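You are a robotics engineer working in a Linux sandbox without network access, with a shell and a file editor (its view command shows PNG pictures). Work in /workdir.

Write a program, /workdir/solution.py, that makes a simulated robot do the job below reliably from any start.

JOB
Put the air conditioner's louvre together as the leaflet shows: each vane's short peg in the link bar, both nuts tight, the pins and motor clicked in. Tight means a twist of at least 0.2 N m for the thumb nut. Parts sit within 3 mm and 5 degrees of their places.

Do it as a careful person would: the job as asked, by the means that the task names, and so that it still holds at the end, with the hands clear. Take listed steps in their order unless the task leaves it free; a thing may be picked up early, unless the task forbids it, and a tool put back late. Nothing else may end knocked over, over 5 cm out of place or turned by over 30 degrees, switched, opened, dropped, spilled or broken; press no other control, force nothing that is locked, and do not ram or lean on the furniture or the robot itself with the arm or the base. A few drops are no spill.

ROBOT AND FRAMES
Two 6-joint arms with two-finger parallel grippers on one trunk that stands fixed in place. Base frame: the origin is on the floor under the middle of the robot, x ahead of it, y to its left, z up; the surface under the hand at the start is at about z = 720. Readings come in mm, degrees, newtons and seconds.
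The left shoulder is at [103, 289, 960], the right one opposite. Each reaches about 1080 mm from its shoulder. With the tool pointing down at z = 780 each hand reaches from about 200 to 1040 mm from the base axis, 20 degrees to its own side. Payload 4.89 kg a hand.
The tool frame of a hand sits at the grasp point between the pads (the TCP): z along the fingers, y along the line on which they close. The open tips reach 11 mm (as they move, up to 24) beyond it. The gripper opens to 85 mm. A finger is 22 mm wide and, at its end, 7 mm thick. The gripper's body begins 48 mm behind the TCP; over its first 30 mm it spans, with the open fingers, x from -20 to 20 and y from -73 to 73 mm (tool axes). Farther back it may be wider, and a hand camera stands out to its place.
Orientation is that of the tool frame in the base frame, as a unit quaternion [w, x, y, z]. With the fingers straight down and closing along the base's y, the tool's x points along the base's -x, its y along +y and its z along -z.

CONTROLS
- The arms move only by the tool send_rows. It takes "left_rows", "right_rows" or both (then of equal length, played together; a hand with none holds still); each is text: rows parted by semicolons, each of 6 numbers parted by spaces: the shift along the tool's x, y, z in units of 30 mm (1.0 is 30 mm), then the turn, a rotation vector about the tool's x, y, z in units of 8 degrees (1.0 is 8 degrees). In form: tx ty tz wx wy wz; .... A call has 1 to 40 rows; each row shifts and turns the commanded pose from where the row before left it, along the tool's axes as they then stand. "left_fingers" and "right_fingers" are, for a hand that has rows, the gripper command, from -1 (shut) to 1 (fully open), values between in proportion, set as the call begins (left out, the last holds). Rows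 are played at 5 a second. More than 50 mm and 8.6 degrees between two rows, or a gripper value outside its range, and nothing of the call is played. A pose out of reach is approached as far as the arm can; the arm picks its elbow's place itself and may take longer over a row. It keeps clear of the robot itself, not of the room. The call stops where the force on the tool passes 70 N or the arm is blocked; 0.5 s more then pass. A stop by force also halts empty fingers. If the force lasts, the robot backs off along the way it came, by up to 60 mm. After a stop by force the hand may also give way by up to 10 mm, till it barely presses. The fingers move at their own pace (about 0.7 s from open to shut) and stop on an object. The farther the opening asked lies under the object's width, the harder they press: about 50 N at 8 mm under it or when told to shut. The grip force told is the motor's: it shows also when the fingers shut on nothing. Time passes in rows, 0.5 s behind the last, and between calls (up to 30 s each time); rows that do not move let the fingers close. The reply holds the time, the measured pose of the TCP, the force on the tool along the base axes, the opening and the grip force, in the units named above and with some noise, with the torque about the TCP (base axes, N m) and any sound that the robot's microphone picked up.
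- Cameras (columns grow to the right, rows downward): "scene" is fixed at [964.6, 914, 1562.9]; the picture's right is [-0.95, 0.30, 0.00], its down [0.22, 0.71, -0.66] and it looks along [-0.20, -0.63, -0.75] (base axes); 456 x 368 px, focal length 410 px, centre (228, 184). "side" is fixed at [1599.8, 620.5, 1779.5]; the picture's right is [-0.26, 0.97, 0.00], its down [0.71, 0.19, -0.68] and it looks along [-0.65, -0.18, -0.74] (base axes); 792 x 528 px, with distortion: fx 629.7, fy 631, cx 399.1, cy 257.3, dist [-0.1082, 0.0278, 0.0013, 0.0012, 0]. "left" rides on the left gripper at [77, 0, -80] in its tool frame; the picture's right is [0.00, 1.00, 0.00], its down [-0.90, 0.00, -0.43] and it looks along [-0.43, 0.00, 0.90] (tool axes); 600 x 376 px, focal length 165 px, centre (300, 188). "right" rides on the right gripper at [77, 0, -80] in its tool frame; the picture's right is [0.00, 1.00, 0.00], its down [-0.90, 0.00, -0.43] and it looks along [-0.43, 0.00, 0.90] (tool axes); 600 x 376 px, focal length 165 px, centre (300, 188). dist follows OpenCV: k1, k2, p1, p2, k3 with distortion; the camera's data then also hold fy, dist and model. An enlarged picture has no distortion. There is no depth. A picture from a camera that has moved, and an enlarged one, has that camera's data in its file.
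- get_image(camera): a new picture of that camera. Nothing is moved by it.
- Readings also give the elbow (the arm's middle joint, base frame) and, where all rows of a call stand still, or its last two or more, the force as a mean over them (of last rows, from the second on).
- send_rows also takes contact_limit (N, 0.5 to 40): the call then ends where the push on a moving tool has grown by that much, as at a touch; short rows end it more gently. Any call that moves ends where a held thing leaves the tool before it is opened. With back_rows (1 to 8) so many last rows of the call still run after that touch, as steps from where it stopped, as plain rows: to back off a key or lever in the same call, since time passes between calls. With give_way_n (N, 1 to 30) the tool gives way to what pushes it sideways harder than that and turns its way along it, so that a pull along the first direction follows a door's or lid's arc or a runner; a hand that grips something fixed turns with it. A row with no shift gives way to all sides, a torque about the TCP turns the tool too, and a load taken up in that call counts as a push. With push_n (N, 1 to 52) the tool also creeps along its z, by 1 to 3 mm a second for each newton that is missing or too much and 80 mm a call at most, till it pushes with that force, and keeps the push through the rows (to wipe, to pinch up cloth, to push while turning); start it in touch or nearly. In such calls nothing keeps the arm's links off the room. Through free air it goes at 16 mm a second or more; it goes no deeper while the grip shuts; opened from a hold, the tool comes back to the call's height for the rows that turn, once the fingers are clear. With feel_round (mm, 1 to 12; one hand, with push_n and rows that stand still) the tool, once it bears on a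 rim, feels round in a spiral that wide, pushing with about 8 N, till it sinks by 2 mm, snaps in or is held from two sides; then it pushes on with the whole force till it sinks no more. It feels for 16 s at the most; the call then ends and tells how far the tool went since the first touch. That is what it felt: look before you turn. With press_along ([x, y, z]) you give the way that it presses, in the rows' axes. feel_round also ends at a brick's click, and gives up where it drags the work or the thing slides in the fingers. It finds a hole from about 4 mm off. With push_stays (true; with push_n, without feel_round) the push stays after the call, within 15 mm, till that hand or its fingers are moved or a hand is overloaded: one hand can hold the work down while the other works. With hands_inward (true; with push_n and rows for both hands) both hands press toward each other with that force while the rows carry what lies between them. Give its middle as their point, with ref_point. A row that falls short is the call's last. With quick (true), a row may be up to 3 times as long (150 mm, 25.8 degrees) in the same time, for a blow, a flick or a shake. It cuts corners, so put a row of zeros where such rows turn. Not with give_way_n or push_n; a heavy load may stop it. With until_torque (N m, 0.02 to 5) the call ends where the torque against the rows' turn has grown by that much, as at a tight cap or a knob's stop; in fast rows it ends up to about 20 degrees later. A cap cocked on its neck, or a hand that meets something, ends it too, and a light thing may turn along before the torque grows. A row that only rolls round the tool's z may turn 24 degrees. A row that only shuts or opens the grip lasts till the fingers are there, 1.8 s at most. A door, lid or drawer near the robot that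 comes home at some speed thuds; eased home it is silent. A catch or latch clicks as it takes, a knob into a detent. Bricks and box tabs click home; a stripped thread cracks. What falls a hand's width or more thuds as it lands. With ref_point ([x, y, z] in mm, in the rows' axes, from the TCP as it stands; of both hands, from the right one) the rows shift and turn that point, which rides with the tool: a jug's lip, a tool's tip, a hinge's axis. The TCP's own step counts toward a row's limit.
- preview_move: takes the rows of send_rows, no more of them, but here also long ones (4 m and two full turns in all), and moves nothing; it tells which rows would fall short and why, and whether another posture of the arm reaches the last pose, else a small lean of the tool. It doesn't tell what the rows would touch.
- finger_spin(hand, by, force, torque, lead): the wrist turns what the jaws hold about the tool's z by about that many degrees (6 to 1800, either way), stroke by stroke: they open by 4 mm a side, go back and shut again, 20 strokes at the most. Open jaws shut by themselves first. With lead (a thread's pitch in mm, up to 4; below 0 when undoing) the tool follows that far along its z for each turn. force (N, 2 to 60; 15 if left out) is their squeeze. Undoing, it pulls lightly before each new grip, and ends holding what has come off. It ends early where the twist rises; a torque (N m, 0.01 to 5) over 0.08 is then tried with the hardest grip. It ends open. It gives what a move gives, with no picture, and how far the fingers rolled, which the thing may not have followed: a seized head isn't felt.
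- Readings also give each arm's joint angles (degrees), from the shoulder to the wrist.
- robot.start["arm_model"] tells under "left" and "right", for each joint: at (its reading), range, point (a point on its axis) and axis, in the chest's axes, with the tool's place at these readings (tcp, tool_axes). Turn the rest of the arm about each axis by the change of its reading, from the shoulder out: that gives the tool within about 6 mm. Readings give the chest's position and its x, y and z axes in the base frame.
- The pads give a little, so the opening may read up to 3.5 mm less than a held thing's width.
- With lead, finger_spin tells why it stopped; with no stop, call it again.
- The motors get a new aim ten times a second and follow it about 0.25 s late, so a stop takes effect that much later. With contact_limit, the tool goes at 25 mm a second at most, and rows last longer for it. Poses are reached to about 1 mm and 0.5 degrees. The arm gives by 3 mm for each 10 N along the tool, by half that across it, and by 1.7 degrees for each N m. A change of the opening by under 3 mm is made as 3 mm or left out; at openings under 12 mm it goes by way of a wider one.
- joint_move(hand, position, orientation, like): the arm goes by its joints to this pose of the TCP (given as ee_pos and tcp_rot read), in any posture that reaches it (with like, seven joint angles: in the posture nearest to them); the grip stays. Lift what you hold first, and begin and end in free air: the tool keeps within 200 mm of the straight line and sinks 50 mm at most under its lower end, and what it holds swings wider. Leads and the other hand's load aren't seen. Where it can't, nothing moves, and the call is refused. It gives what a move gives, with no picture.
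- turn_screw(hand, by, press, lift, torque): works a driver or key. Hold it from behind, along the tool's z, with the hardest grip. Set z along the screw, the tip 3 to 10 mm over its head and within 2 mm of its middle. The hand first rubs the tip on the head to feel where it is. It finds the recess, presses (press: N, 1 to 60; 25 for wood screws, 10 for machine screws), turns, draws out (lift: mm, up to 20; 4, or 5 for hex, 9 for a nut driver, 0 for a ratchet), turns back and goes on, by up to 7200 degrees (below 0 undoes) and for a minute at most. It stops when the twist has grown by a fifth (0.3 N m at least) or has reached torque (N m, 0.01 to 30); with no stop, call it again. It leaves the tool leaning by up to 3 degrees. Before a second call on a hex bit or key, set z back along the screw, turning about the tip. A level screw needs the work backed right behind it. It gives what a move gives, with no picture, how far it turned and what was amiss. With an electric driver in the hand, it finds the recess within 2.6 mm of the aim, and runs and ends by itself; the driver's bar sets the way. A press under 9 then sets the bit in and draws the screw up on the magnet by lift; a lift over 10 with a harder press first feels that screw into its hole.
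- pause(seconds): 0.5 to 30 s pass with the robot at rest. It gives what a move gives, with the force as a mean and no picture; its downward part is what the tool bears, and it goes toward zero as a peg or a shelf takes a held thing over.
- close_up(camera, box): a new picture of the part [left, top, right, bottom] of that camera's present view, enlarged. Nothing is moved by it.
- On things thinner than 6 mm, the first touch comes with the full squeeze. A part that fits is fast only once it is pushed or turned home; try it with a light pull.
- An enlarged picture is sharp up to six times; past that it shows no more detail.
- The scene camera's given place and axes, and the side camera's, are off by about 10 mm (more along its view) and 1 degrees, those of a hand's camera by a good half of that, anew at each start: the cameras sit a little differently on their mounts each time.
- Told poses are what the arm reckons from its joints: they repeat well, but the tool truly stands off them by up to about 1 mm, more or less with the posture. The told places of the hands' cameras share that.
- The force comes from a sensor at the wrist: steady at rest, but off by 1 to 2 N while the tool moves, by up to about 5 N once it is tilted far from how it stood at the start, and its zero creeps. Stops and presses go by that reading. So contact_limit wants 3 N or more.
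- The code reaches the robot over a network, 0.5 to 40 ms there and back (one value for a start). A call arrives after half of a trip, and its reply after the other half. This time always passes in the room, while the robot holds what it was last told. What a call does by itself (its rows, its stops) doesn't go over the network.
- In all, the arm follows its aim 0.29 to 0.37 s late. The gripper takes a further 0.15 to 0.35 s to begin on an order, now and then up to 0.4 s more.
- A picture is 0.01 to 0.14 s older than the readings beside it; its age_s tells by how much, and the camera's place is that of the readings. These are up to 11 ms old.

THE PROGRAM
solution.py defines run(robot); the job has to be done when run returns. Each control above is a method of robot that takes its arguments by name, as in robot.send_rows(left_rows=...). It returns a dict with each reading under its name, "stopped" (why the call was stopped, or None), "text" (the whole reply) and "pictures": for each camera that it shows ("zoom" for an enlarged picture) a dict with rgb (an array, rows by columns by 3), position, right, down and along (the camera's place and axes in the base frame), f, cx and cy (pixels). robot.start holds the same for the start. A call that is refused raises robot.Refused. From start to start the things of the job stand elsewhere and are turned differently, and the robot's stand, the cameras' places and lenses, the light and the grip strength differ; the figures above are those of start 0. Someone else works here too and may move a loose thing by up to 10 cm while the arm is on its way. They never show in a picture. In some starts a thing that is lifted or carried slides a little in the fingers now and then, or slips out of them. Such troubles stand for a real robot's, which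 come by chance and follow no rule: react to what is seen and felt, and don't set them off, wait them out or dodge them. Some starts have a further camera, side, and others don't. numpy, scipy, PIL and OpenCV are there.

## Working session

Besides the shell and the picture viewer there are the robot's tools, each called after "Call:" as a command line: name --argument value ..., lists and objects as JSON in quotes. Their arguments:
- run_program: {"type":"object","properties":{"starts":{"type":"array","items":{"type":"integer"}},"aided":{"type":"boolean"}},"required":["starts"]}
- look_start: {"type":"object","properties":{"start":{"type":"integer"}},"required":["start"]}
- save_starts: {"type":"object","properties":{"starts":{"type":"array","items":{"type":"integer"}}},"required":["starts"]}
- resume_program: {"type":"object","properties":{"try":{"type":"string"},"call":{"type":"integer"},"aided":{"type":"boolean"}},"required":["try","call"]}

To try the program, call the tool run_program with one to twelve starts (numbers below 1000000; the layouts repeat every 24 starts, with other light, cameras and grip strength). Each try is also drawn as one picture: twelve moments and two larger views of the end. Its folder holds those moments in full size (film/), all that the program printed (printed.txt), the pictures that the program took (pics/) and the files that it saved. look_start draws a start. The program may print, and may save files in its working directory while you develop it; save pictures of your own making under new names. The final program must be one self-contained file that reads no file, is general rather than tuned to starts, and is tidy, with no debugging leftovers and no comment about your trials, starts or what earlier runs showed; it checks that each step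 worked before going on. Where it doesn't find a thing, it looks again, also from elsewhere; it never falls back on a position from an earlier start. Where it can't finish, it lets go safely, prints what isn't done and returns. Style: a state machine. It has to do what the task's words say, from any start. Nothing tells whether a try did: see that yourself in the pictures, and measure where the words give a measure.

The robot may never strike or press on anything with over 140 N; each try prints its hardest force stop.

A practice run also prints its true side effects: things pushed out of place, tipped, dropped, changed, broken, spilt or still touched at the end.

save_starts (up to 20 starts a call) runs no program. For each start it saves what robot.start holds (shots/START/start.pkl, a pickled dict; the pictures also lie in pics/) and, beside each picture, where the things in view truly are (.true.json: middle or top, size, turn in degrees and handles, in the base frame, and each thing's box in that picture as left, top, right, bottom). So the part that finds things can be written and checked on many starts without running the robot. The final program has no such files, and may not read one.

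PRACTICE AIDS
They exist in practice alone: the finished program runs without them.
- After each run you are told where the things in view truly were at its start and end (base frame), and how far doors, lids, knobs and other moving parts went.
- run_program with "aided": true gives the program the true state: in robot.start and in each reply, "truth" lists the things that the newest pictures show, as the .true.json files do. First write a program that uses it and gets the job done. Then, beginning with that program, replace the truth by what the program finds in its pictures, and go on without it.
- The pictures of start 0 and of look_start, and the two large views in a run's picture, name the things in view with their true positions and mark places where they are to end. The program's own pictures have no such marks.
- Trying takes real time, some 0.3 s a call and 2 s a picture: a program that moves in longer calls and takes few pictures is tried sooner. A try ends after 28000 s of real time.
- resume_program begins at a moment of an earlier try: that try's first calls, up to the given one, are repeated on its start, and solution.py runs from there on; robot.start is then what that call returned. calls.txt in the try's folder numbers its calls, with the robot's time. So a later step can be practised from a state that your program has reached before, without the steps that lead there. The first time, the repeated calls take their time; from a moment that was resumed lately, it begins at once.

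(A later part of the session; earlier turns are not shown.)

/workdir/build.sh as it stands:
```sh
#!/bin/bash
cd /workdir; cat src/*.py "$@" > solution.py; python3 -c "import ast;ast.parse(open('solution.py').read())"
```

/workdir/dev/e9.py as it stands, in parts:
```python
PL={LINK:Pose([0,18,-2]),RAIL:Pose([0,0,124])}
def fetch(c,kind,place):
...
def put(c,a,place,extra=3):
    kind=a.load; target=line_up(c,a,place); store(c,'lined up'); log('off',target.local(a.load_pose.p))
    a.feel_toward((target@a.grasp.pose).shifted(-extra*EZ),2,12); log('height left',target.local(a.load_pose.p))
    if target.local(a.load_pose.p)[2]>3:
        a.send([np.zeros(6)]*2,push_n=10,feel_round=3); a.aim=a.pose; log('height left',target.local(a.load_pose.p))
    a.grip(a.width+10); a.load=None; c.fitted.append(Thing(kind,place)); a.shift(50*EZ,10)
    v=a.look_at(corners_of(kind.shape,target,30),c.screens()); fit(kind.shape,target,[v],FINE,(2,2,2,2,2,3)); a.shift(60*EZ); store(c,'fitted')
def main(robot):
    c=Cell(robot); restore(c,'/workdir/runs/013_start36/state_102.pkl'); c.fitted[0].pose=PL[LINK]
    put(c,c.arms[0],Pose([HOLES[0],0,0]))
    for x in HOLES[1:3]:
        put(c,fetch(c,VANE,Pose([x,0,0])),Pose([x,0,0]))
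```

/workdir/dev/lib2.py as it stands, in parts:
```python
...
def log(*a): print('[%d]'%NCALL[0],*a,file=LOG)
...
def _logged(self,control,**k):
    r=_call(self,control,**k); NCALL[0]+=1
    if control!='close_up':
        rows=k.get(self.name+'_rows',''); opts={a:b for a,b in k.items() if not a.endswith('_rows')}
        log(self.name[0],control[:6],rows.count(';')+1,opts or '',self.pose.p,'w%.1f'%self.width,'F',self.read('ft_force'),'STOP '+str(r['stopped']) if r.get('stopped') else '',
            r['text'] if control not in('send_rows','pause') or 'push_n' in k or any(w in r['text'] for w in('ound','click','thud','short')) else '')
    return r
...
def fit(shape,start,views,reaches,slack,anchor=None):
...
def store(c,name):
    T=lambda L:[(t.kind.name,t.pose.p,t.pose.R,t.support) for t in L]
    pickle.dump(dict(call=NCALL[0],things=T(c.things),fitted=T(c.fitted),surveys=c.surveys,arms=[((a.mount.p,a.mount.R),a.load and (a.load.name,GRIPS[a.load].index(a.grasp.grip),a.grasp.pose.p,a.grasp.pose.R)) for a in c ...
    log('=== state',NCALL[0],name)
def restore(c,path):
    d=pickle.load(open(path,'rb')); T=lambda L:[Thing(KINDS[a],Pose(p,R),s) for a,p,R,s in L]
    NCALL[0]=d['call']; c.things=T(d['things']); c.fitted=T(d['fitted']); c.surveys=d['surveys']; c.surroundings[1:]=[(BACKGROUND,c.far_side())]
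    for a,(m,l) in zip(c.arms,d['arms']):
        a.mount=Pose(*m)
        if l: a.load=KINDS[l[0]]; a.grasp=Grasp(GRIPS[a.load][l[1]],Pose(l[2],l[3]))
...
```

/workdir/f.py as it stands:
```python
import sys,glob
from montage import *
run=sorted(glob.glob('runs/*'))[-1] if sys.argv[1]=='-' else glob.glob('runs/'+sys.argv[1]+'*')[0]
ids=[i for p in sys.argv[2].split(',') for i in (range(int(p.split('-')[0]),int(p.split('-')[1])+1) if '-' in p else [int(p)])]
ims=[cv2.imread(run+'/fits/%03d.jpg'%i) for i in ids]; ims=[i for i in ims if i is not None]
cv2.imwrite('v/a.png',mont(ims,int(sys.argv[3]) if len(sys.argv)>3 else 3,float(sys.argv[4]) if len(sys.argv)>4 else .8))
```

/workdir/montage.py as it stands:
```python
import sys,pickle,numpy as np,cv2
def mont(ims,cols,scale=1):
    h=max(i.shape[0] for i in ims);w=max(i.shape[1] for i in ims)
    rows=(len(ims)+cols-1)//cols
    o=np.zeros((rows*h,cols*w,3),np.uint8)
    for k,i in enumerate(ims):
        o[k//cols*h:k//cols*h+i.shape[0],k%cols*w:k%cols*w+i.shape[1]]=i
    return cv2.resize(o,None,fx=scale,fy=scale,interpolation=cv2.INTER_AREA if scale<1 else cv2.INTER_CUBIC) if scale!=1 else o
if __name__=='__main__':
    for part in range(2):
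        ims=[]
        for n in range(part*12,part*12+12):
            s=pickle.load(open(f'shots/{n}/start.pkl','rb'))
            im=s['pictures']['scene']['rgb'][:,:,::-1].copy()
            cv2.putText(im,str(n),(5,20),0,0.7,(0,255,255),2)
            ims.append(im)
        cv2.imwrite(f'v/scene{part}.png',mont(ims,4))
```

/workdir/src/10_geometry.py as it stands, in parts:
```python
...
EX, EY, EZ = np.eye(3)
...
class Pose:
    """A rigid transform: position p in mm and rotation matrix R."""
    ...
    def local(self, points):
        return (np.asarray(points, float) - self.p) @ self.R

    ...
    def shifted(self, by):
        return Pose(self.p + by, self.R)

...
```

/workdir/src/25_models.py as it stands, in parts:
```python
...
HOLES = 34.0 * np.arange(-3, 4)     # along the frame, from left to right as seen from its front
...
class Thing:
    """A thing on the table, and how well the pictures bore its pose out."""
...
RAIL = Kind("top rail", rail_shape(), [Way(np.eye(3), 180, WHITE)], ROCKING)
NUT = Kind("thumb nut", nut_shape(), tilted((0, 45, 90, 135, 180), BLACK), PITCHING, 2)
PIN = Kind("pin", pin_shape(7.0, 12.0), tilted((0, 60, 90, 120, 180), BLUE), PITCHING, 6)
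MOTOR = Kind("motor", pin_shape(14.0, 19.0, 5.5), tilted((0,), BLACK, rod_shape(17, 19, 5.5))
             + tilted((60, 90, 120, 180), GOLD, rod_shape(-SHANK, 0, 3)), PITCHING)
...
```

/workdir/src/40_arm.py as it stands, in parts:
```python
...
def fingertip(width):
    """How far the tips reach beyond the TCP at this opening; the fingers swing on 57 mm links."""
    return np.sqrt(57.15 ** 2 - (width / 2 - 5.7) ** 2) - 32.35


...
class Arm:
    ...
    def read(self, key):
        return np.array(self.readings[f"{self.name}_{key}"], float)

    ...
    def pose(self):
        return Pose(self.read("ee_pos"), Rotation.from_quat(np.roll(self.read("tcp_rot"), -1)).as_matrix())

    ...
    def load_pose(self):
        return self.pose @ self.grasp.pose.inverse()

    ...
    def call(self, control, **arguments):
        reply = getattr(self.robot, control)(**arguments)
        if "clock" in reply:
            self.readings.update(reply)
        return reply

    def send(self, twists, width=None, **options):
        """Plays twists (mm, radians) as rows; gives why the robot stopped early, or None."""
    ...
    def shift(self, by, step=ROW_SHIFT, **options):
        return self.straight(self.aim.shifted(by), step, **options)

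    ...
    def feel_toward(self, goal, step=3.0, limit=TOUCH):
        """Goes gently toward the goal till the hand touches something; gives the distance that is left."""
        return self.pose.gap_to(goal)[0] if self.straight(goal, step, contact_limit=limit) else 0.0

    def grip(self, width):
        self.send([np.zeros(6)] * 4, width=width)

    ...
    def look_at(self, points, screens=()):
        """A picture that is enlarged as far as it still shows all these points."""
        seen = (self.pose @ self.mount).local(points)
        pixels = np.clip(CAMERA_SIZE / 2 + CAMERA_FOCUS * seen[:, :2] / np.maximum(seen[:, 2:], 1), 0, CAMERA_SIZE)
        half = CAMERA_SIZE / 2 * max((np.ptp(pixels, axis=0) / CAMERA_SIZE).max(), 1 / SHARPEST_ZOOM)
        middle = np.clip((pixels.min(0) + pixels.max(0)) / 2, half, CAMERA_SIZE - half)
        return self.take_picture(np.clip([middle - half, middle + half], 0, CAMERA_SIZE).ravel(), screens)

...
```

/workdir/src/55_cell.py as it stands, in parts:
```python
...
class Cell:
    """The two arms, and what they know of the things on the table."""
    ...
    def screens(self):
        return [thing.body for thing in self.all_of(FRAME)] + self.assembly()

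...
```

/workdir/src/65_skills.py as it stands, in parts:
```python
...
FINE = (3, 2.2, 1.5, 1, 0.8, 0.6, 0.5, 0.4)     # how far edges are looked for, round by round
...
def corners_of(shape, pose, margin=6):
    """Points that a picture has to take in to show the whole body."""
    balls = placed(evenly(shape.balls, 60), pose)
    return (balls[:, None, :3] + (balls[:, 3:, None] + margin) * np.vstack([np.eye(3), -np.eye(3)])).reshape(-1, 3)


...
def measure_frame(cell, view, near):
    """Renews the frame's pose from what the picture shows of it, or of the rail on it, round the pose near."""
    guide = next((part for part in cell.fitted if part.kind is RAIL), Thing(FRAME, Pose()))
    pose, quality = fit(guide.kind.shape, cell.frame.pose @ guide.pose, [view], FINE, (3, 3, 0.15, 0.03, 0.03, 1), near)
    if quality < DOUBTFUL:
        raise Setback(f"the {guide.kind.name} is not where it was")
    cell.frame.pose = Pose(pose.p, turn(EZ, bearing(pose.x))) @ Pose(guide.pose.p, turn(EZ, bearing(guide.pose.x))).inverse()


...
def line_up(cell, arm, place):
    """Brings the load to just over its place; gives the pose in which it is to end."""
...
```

```bash
cd /workdir && grep -v "^\[[0-9]*\] [lr] send_r [0-9]*  " runs/015_start36/log.txt | cut -c1-330; tail -5 runs/015_start36/log.txt | cut -c1-400; python3 f.py - 1-24 6 0.5
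```

```text
[104]    fit#1 measure_load vane q0.87 d [ 0.23  0.06 -0.23] [-0.04 -0.16  0.79]
[104]    fit#2 measure_frame frame q0.92 d [ 0.47 -0.97  0.01] [-0.   -0.01 -0.01]
[106]    fit#3 measure_load vane q0.89 d [ 0.18 -0.03  0.03] [ 0.05 -0.05 -1.27]
[106]    fit#4 measure_frame frame q0.85 d [-0.4   0.41 -0.04] [ 0.01 -0.    0.11]
[107] === state 107 lined up
[107] off [ 0.39 -0.14 18.35]
[108] l send_r 11 {'contact_limit': 12} [848.1 168.3 853. ] w38.9 F [-0.5  0.2  1.8]  
[108] height left [-0.   -0.45 -1.15]
[109] l send_r 4 {'left_fingers': 0.1505882352941177} [848.  168.1 852. ] w48.7 F [ 0.5  0.2 -0.4]  
[111]    fit#5 put vane q0.91 d [ 0.16 -0.13 -1.41] [-0.22 -0.2   0.02]
[112] === state 112 fitted
[116] inspected [856.12 445.63 729.55] 1 True
[116] pick left grip2 slant 89 tips [  4.8   1.4 -12.8] 20 42.25154134245387 [856.07 444.71 729.5 ]
[117] l send_r 15 {'left_fingers': -0.5294117647058824} [911.  477.4 801.2] w19.7 F [-0.2 -0.1  0.2]  
[118]    fit#6 pick_up vane q0.86 d [ 0.34 -0.12 -0.11] [ 0.23 -0.54 -0.12]
[120] l send_r 10 {'contact_limit': 4.0} [911.9 475.8 750.9] w19.7 F [-0.1  0.2  1.8]  
[121] l send_r 4 {'left_fingers': -0.9811764705882353} [911.6 474.5 751. ] w6.7 F [ 0.1 -0.5  0.4]  
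[124]    fit#7 measure_load vane q0.95 d [-1.58 -0.51  1.98] [3.94 0.87 0.12]
[124] === state 124 picked
[126] r send_r 32 {'right_fingers': 0.2164705882352942} [528.7 -70.3 857.1] w52.1 F [-0.1  2.2 -1. ]  
[127]    fit#8 hand_over vane q0.97 d [1.46 0.41 0.1 ] [-1.24  0.72 -0.16]
[129] r send_r 10 {'contact_limit': 4.0} [539.5 -23.  842.3] w52.1 F [-0.1  1.9 -1. ]  
[130] r send_r 4 {'right_fingers': -0.23058823529411754} [539.5 -23.1 842.3] w38.9 F [ 0.   1.5 -1.1]  
[131] l send_r 4 {'left_fingers': -0.5341176470588236} [498.9 -17.5 896.4] w19.9 F [-1.  -0.7  2.4]  
[134]    fit#9 measure_load vane q0.99 d [-0.7  -0.07  0.75] [-1.17  0.69 -0.98]
[134] passed grip4 slant 134 tips [-6.3  4.5 64.1]
[134] === state 134 passed
[136] l send_r 14 {'left_fingers': 0.2164705882352942} [518.1  53.9 866.4] w52.1 F [-2.3 -1.4  1.3]  
[137]    fit#10 hand_over vane q0.83 d [ 0.45 -1.22 -0.05] [-1.22  0.08 -1.09]
[139] l send_r 10 {'contact_limit': 4.0} [518.2   8.1 846.9] w52.1 F [-2.4 -1.3  2.1]  
[140] l send_r 4 {'left_fingers': -0.23058823529411754} [518.3   8.2 846.9] w38.9 F [-2.  -0.6  1.6]  
[141] r send_r 4 {'right_fingers': 0.2164705882352942} [519.1 -52.1 832.7] w52.1 F [-0.2  2.6 -0.8]  
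[144]    fit#11 measure_load vane q0.93 d [-0.75 -0.09  1.24] [ 0.01  0.45 -0.71]
[144] passed grip0 slant 0 tips [-1.3  4.7 87. ]
[144] === state 144 passed
[146]    fit#12 measure_load vane q0.94 d [ 0.36  0.   -0.13] [ 0.04 -0.19 -0.18]
[146]    fit#13 measure_frame frame q0.99 d [ 0.25 -0.98 -0.  ] [-0.    0.    0.08]
[148]    fit#14 measure_load vane q0.86 d [ 0.05  0.03 -0.08] [ 0.03 -0.06 -0.28]
[148]    fit#15 measure_frame frame q0.97 d [-0.2   0.35 -0.03] [-0.   0.  -0.1]
[149] === state 149 lined up
[149] off [ 1.15  0.26 18.1 ]
[150] l send_r 11 {'contact_limit': 12} [821.  189.4 852.7] w38.9 F [-0.3 -0.8  3.9]  
[150] height left [ 0.84  0.26 -1.  ]
[151] l send_r 4 {'left_fingers': 0.1505882352941177} [821.2 189.3 850.6] w48.7 F [-0.3 -0.3  0. ]  
[153]    fit#16 put vane q0.94 d [ 0.69  0.63 -1.26] [-0.09 -0.19 -1.01]
[154] === state 154 fitted
[158] inspected [948.65 427.48 737.14] 3 True
[158] pick left grip1 slant 105 tips [  2.9   0.3 125. ] 28 41.9099221111081 [947.8  425.52 739.29]
[159] l send_r 11 {'left_fingers': -0.3411764705882353} [937.  361.4 800.7] w28.1 F [-0.4 -0.6 -0.1]  
[160]    fit#17 pick_up vane q0.90 d [ 0.01  0.66 -0.02] [-0.34 -0.14 -0.09]
[162] l send_r 10 {'contact_limit': 4.0} [936.8 357.2 751.5] w28.1 F [ 0.7 -0.1  0.3]  
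[163] l send_r 4 {'left_fingers': -0.7905882352941176} [936.8 357.2 751.5] w14.9 F [ 0.9 -0.1  0.3]  
[166]    fit#18 measure_load vane q0.98 d [ 1.19  0.01 -0.18] [ 0.8  -5.3  -0.23]
[166] === state 166 picked
[168] r send_r 32 {'right_fingers': 0.2164705882352942} [ 513.3 -109.5  883.3] w52.1 F [-0.4  2.6 -1.1]  
[169]    fit#19 hand_over vane q0.88 d [-0.87  0.51  1.26] [-1.65  2.68  0.66]
[172] r send_r 10 {'contact_limit': 4.0} [513.  -65.6 868.2] w52.1 F [-0.4  2.4 -1.4]  
[173] r send_r 4 {'right_fingers': -0.23058823529411754} [513.1 -65.7 868.3] w38.9 F [ 0.   2.1 -1. ]  
[174] l send_r 4 {'left_fingers': -0.34352941176470586} [524.4  17.2 805.4] w27.6 F [-1.2 -0.7  1.4]  
[177]    fit#20 measure_load vane q0.91 d [ 1.01  0.55 -2.98] [-5.37 -2.62 -5.48]
[177] passed grip3 slant 137 tips [-9.9  3.3 33.6]
[177] === state 177 passed
[179] l send_r 13 {'left_fingers': 0.2164705882352942} [519.8  68.3 872.2] w51.6 F [-2.1 -0.8  1.9]  
[180]    fit#21 hand_over vane q0.86 d [ 0.47 -0.76 -0.77] [-0.67 -0.76 -0.78]
[182] l send_r 10 {'contact_limit': 4.0} [518.7  21.1 854.3] w51.6 F [-2.1 -0.8  1.8]  
[183] l send_r 4 {'left_fingers': -0.23058823529411754} [518.7  21.1 854.3] w38.9 F [-1.3 -0.7  1.2]  
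[184] r send_r 4 {'right_fingers': 0.2164705882352942} [518.3 -66.2 825.8] w51.1 F [-0.3  2.1 -0.5]  
[187]    fit#22 measure_load vane q0.95 d [-0.79  0.39  0.82] [ 0.23  0.34 -0.47]
[187] passed grip0 slant 0 tips [-0.4  4.7 86.4]
[187] === state 187 passed
left_ee_pos: [759.9, 148.7, 974.1]
left_tcp_rot: [-0.086, -0.466, 0.858, -0.199]
left_ft_force: [-0.5, -1.2, 0.3]
left_wrist_torque: [0.15, -0.08, 0.04]
left_grip_width: 32.9
left_gripper_force: 0.0
left_joint angles: [2.9, 32.6, 0.0, 76.9, 113.3, 65.3, 60.7]
left_elbow: [287.9, 400.9, 1318.0]
right_ee_pos: [418.0, -458.6, 998.9]
right_tcp_rot: [0.0, 0.766, 0.643, 0.001]
right_ft_force: [0.4, 0.5, 0.1]
right_wrist_torque: [-0.06, 0.05, 0.01]
right_grip_width: 51.1
right_gripper_force: 0.0
right_joint angles: [-28.1, -19.2, 0.0, 127.1, 108.0, 89.9, 71.9]
right_elbow: [-59.8, -348.1, 1360.9]
left joints allow a turn about the tool's z of: [230.0, -110.0]
chest position: [0.0, -0.0, 960.0]
chest axes: [[1.0, 0.0, -0.0001], [0.0, 1.0, 0.0], [0.0001, 0.0, 1.0]]
heard: thud
stopped in row 25 (left hand): the held thing left the tool; the commanded pose is now the measured one
[188] CRASH Setback('the left arm did not arrive') go:1216 < travel:1229 < line_up:1570 < put:1645 < main:1655 < run:1626
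[188] wall 517 cpu 17
chest axes: [[1.0, 0.0, -0.0001], [0.0, 1.0, 0.0], [0.0001, 0.0, 1.0]]
heard: thud
stopped in row 25 (left hand): the held thing left the tool; the commanded pose is now the measured one
[188] CRASH Setback('the left arm did not arrive') go:1216 < travel:1229 < line_up:1570 < put:1645 < main:1655 < run:1626
[188] wall 517 cpu 17[ WARN:0@0.051] global loadsave.cpp:275 findDecoder imread_('runs/015_start36/fits/023.jpg'): can't open/read file: check file path/integrity
[ WARN:0@0.051] global loadsave.cpp:275 findDecoder imread_('runs/015_start36/fits/024.jpg'): can't open/read file: check file path/integrity
```

View /workdir/v/a.png

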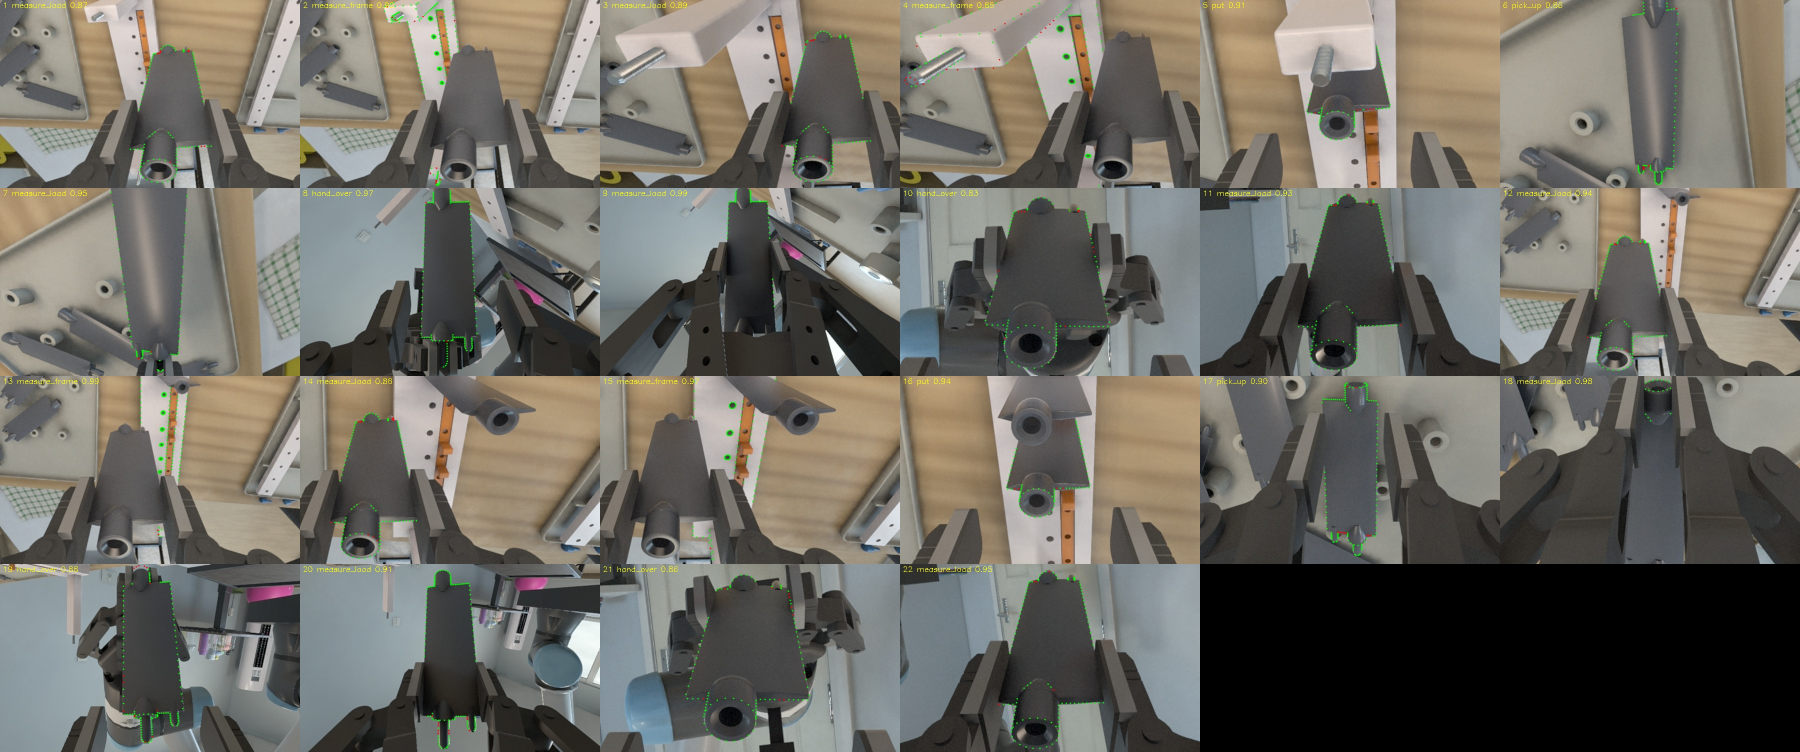

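```bash
cd /workdir && python3 - <<'E'
p='dev/lib2.py'; s=open(p).read()
s=s.replace("""            r['text'] if control not in('send_rows','pause') or 'push_n' in k or any(w in r['text'] for w in('ound','click','thud','short')) else '')""",
"""            ' | '.join(l for l in r['text'].split('\\n') if not l.startswith(('left','right','chest','clock','stopped in'))),'T',self.read('wrist_torque') if control!='send_rows' or 'until_torque' in k else '')""")
s=s.replace("'STOP '+str(r['stopped'])","'STOP '+str(r['stopped'])[11:75]")
open(p,'w').write(s)
p='src/65_skills.py'; s=open(p).read()
s=s.replace("(3, 3, 0.15, 0.03, 0.03, 1)","(3, 3, 0.5, 0.03, 0.03, 1)")
open(p,'w').write(s)
p='dev/e9.py'; s=open(p).read()
a=s.index("def main")
s=s[:a]+'''def nut(c,x):
    place=Pose([x,0,134]); a=fetch(c,NUT,place); target=line_up(c,a,place); store(c,'lined up')
    a.feel_toward((target@a.grasp.pose),1.5,5); log('height left',target.local(a.load_pose.p))
    for i in range(5):
        r=a.call('finger_spin',hand=a.name,by=1080,lead=1.0,torque=0.3,force=20); a.aim=a.pose; log('height left',target.local(a.load_pose.p))
        if 'twist' in r['text']: break
    a.load=None; c.fitted.append(Thing(NUT,place)); a.grip(45); a.shift(40*EZ,10)
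    v=a.look_at(corners_of(NUT.shape,target,30)); fit(NUT.shape,target,[v],FINE,(2,2,3,2,2,3)); measure_frame(c,v,target); a.shift(40*EZ); store(c,'fitted')
def pin(c,kind,x):
    place=Pose([x,0,134]); a=fetch(c,kind,place); target=line_up(c,a,place); store(c,'lined up')
    for lim in (8,20,35):
        a.feel_toward((target@a.grasp.pose).shifted(-8*EZ),1.5,lim); log('height left',target.local(a.load_pose.p))
        if target.local(a.load_pose.p)[2]<0.5: break
    a.grip(a.width+10); a.load=None; c.fitted.append(Thing(kind,place)); a.shift(30*EZ,10)
    v=a.look_at(corners_of(kind.shape,target,20),c.screens()); fit(kind.shape,target,[v],FINE,(.5,.5,3,2,2,3))
    a.grip(0); a.shift(-12*EZ); a.send([np.zeros(6)]*10,push_n=45); a.aim=a.pose; log('tips over rail',a.pose.p[2]-fingertip(0)-target.p[2]); a.shift(30*EZ,10,width=30)
    v=a.look_at(corners_of(kind.shape,target,20),c.screens()); fit(kind.shape,target,[v],FINE,(.5,.5,3,2,2,3)); a.shift(40*EZ); store(c,'fitted')
def main(robot):
    c=Cell(robot); restore(c,'/workdir/runs/015_start36/state_154.pkl')
    put(c,fetch(c,RAIL,PL[RAIL]),PL[RAIL])
    nut(c,137); pin(c,PIN,HOLES[1]); pin(c,MOTOR,0); nut(c,-137)
'''
open(p,'w').write(s)
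E
./build.sh dev/lib2.py dev/e9.py; sed -n '1p;100,104p;154p' runs/015_start36/calls.txt
```

```text
1 0.1 s close_up
100 185.1 s send_rows
101 188.4 s send_rows
102 188.4 s close_up
103 196.5 s send_rows
104 196.6 s close_up
154 301.4 s send_rows
```

Call:
resume_program --try "runs/015_start36" --call 154

```text
start 36: the program ran to its end; ended at 324 s after 14 calls; force stops 0; side effects: louvre rail is still touched; picture: runs/016_start36/film.png
truly, at the start (base frame, mm): louvre frame middle [771.0, 234.0, 805.0], turned 142.0 degrees; link bar middle [536.0, -8.0, 748.0], turned -47.0 degrees; louvre vane middle [1090.0, 421.0, 733.0], turned 45.0 degrees; louvre vane middle [948.0, 423.0, 740.0], turned 129.0 degrees; louvre vane middle [854.0, 444.0, 730.0], turned 115.0 degrees; louvre vane middle [1000.0, 360.0, 743.0], turned 139.0 degrees; louvre vane middle [856.0, 513.0, 733.0], turned 135.0 degrees; louvre vane middle [979.0, 530.0, 732.0], turned 48.0 degrees; louvre vane middle [1074.0, 379.0, 742.0], turned 103.0 degrees; top rail middle [584.0, 37.0, 741.0], turned -47.0 degrees; thumb nut middle [486.0, -146.0, 734.0], turned 38.0 degrees; thumb nut middle [397.0, -46.0, 734.0], turned -5.0 degrees; pivot pin middle [367.0, 39.0, 731.0], turned -59.0 degrees; pivot pin middle [516.0, -35.0, 731.0], turned -170.0 degrees; pivot pin middle [397.0, 100.0, 727.0], turned 154.0 degrees; pivot pin middle [436.0, 147.0, 727.0], turned 129.0 degrees
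truly, at the end (base frame, mm): louvre frame middle [771.0, 234.0, 805.0], turned 142.0 degrees; link bar middle [760.0, 220.0, 748.0], turned 142.0 degrees; louvre vane middle [1090.0, 421.0, 733.0], turned 45.0 degrees; louvre vane middle [948.0, 423.0, 740.0], turned 129.0 degrees; louvre vane middle [821.0, 189.0, 797.0], turned 142.0 degrees; louvre vane middle [1000.0, 360.0, 743.0], turned 139.0 degrees; louvre vane middle [848.0, 168.0, 797.0], turned 143.0 degrees; louvre vane middle [979.0, 530.0, 732.0], turned 48.0 degrees; louvre vane middle [1074.0, 379.0, 742.0], turned 103.0 degrees; top rail middle [771.0, 235.0, 918.0], turned -38.0 degrees; thumb nut middle [486.0, -146.0, 734.0], turned 38.0 degrees; thumb nut middle [397.0, -46.0, 734.0], turned -5.0 degrees; pivot pin middle [367.0, 39.0, 731.0], turned -59.0 degrees; pivot pin middle [516.0, -35.0, 731.0], turned -170.0 degrees; pivot pin middle [397.0, 100.0, 727.0], turned 154.0 degrees; pivot pin middle [436.0, 147.0, 727.0], turned 129.0 degrees
CRASH Setback('the frame is not where it was') measure_frame:1547 < line_up:1577 < put:1645 < main:1670 < run:1626
```

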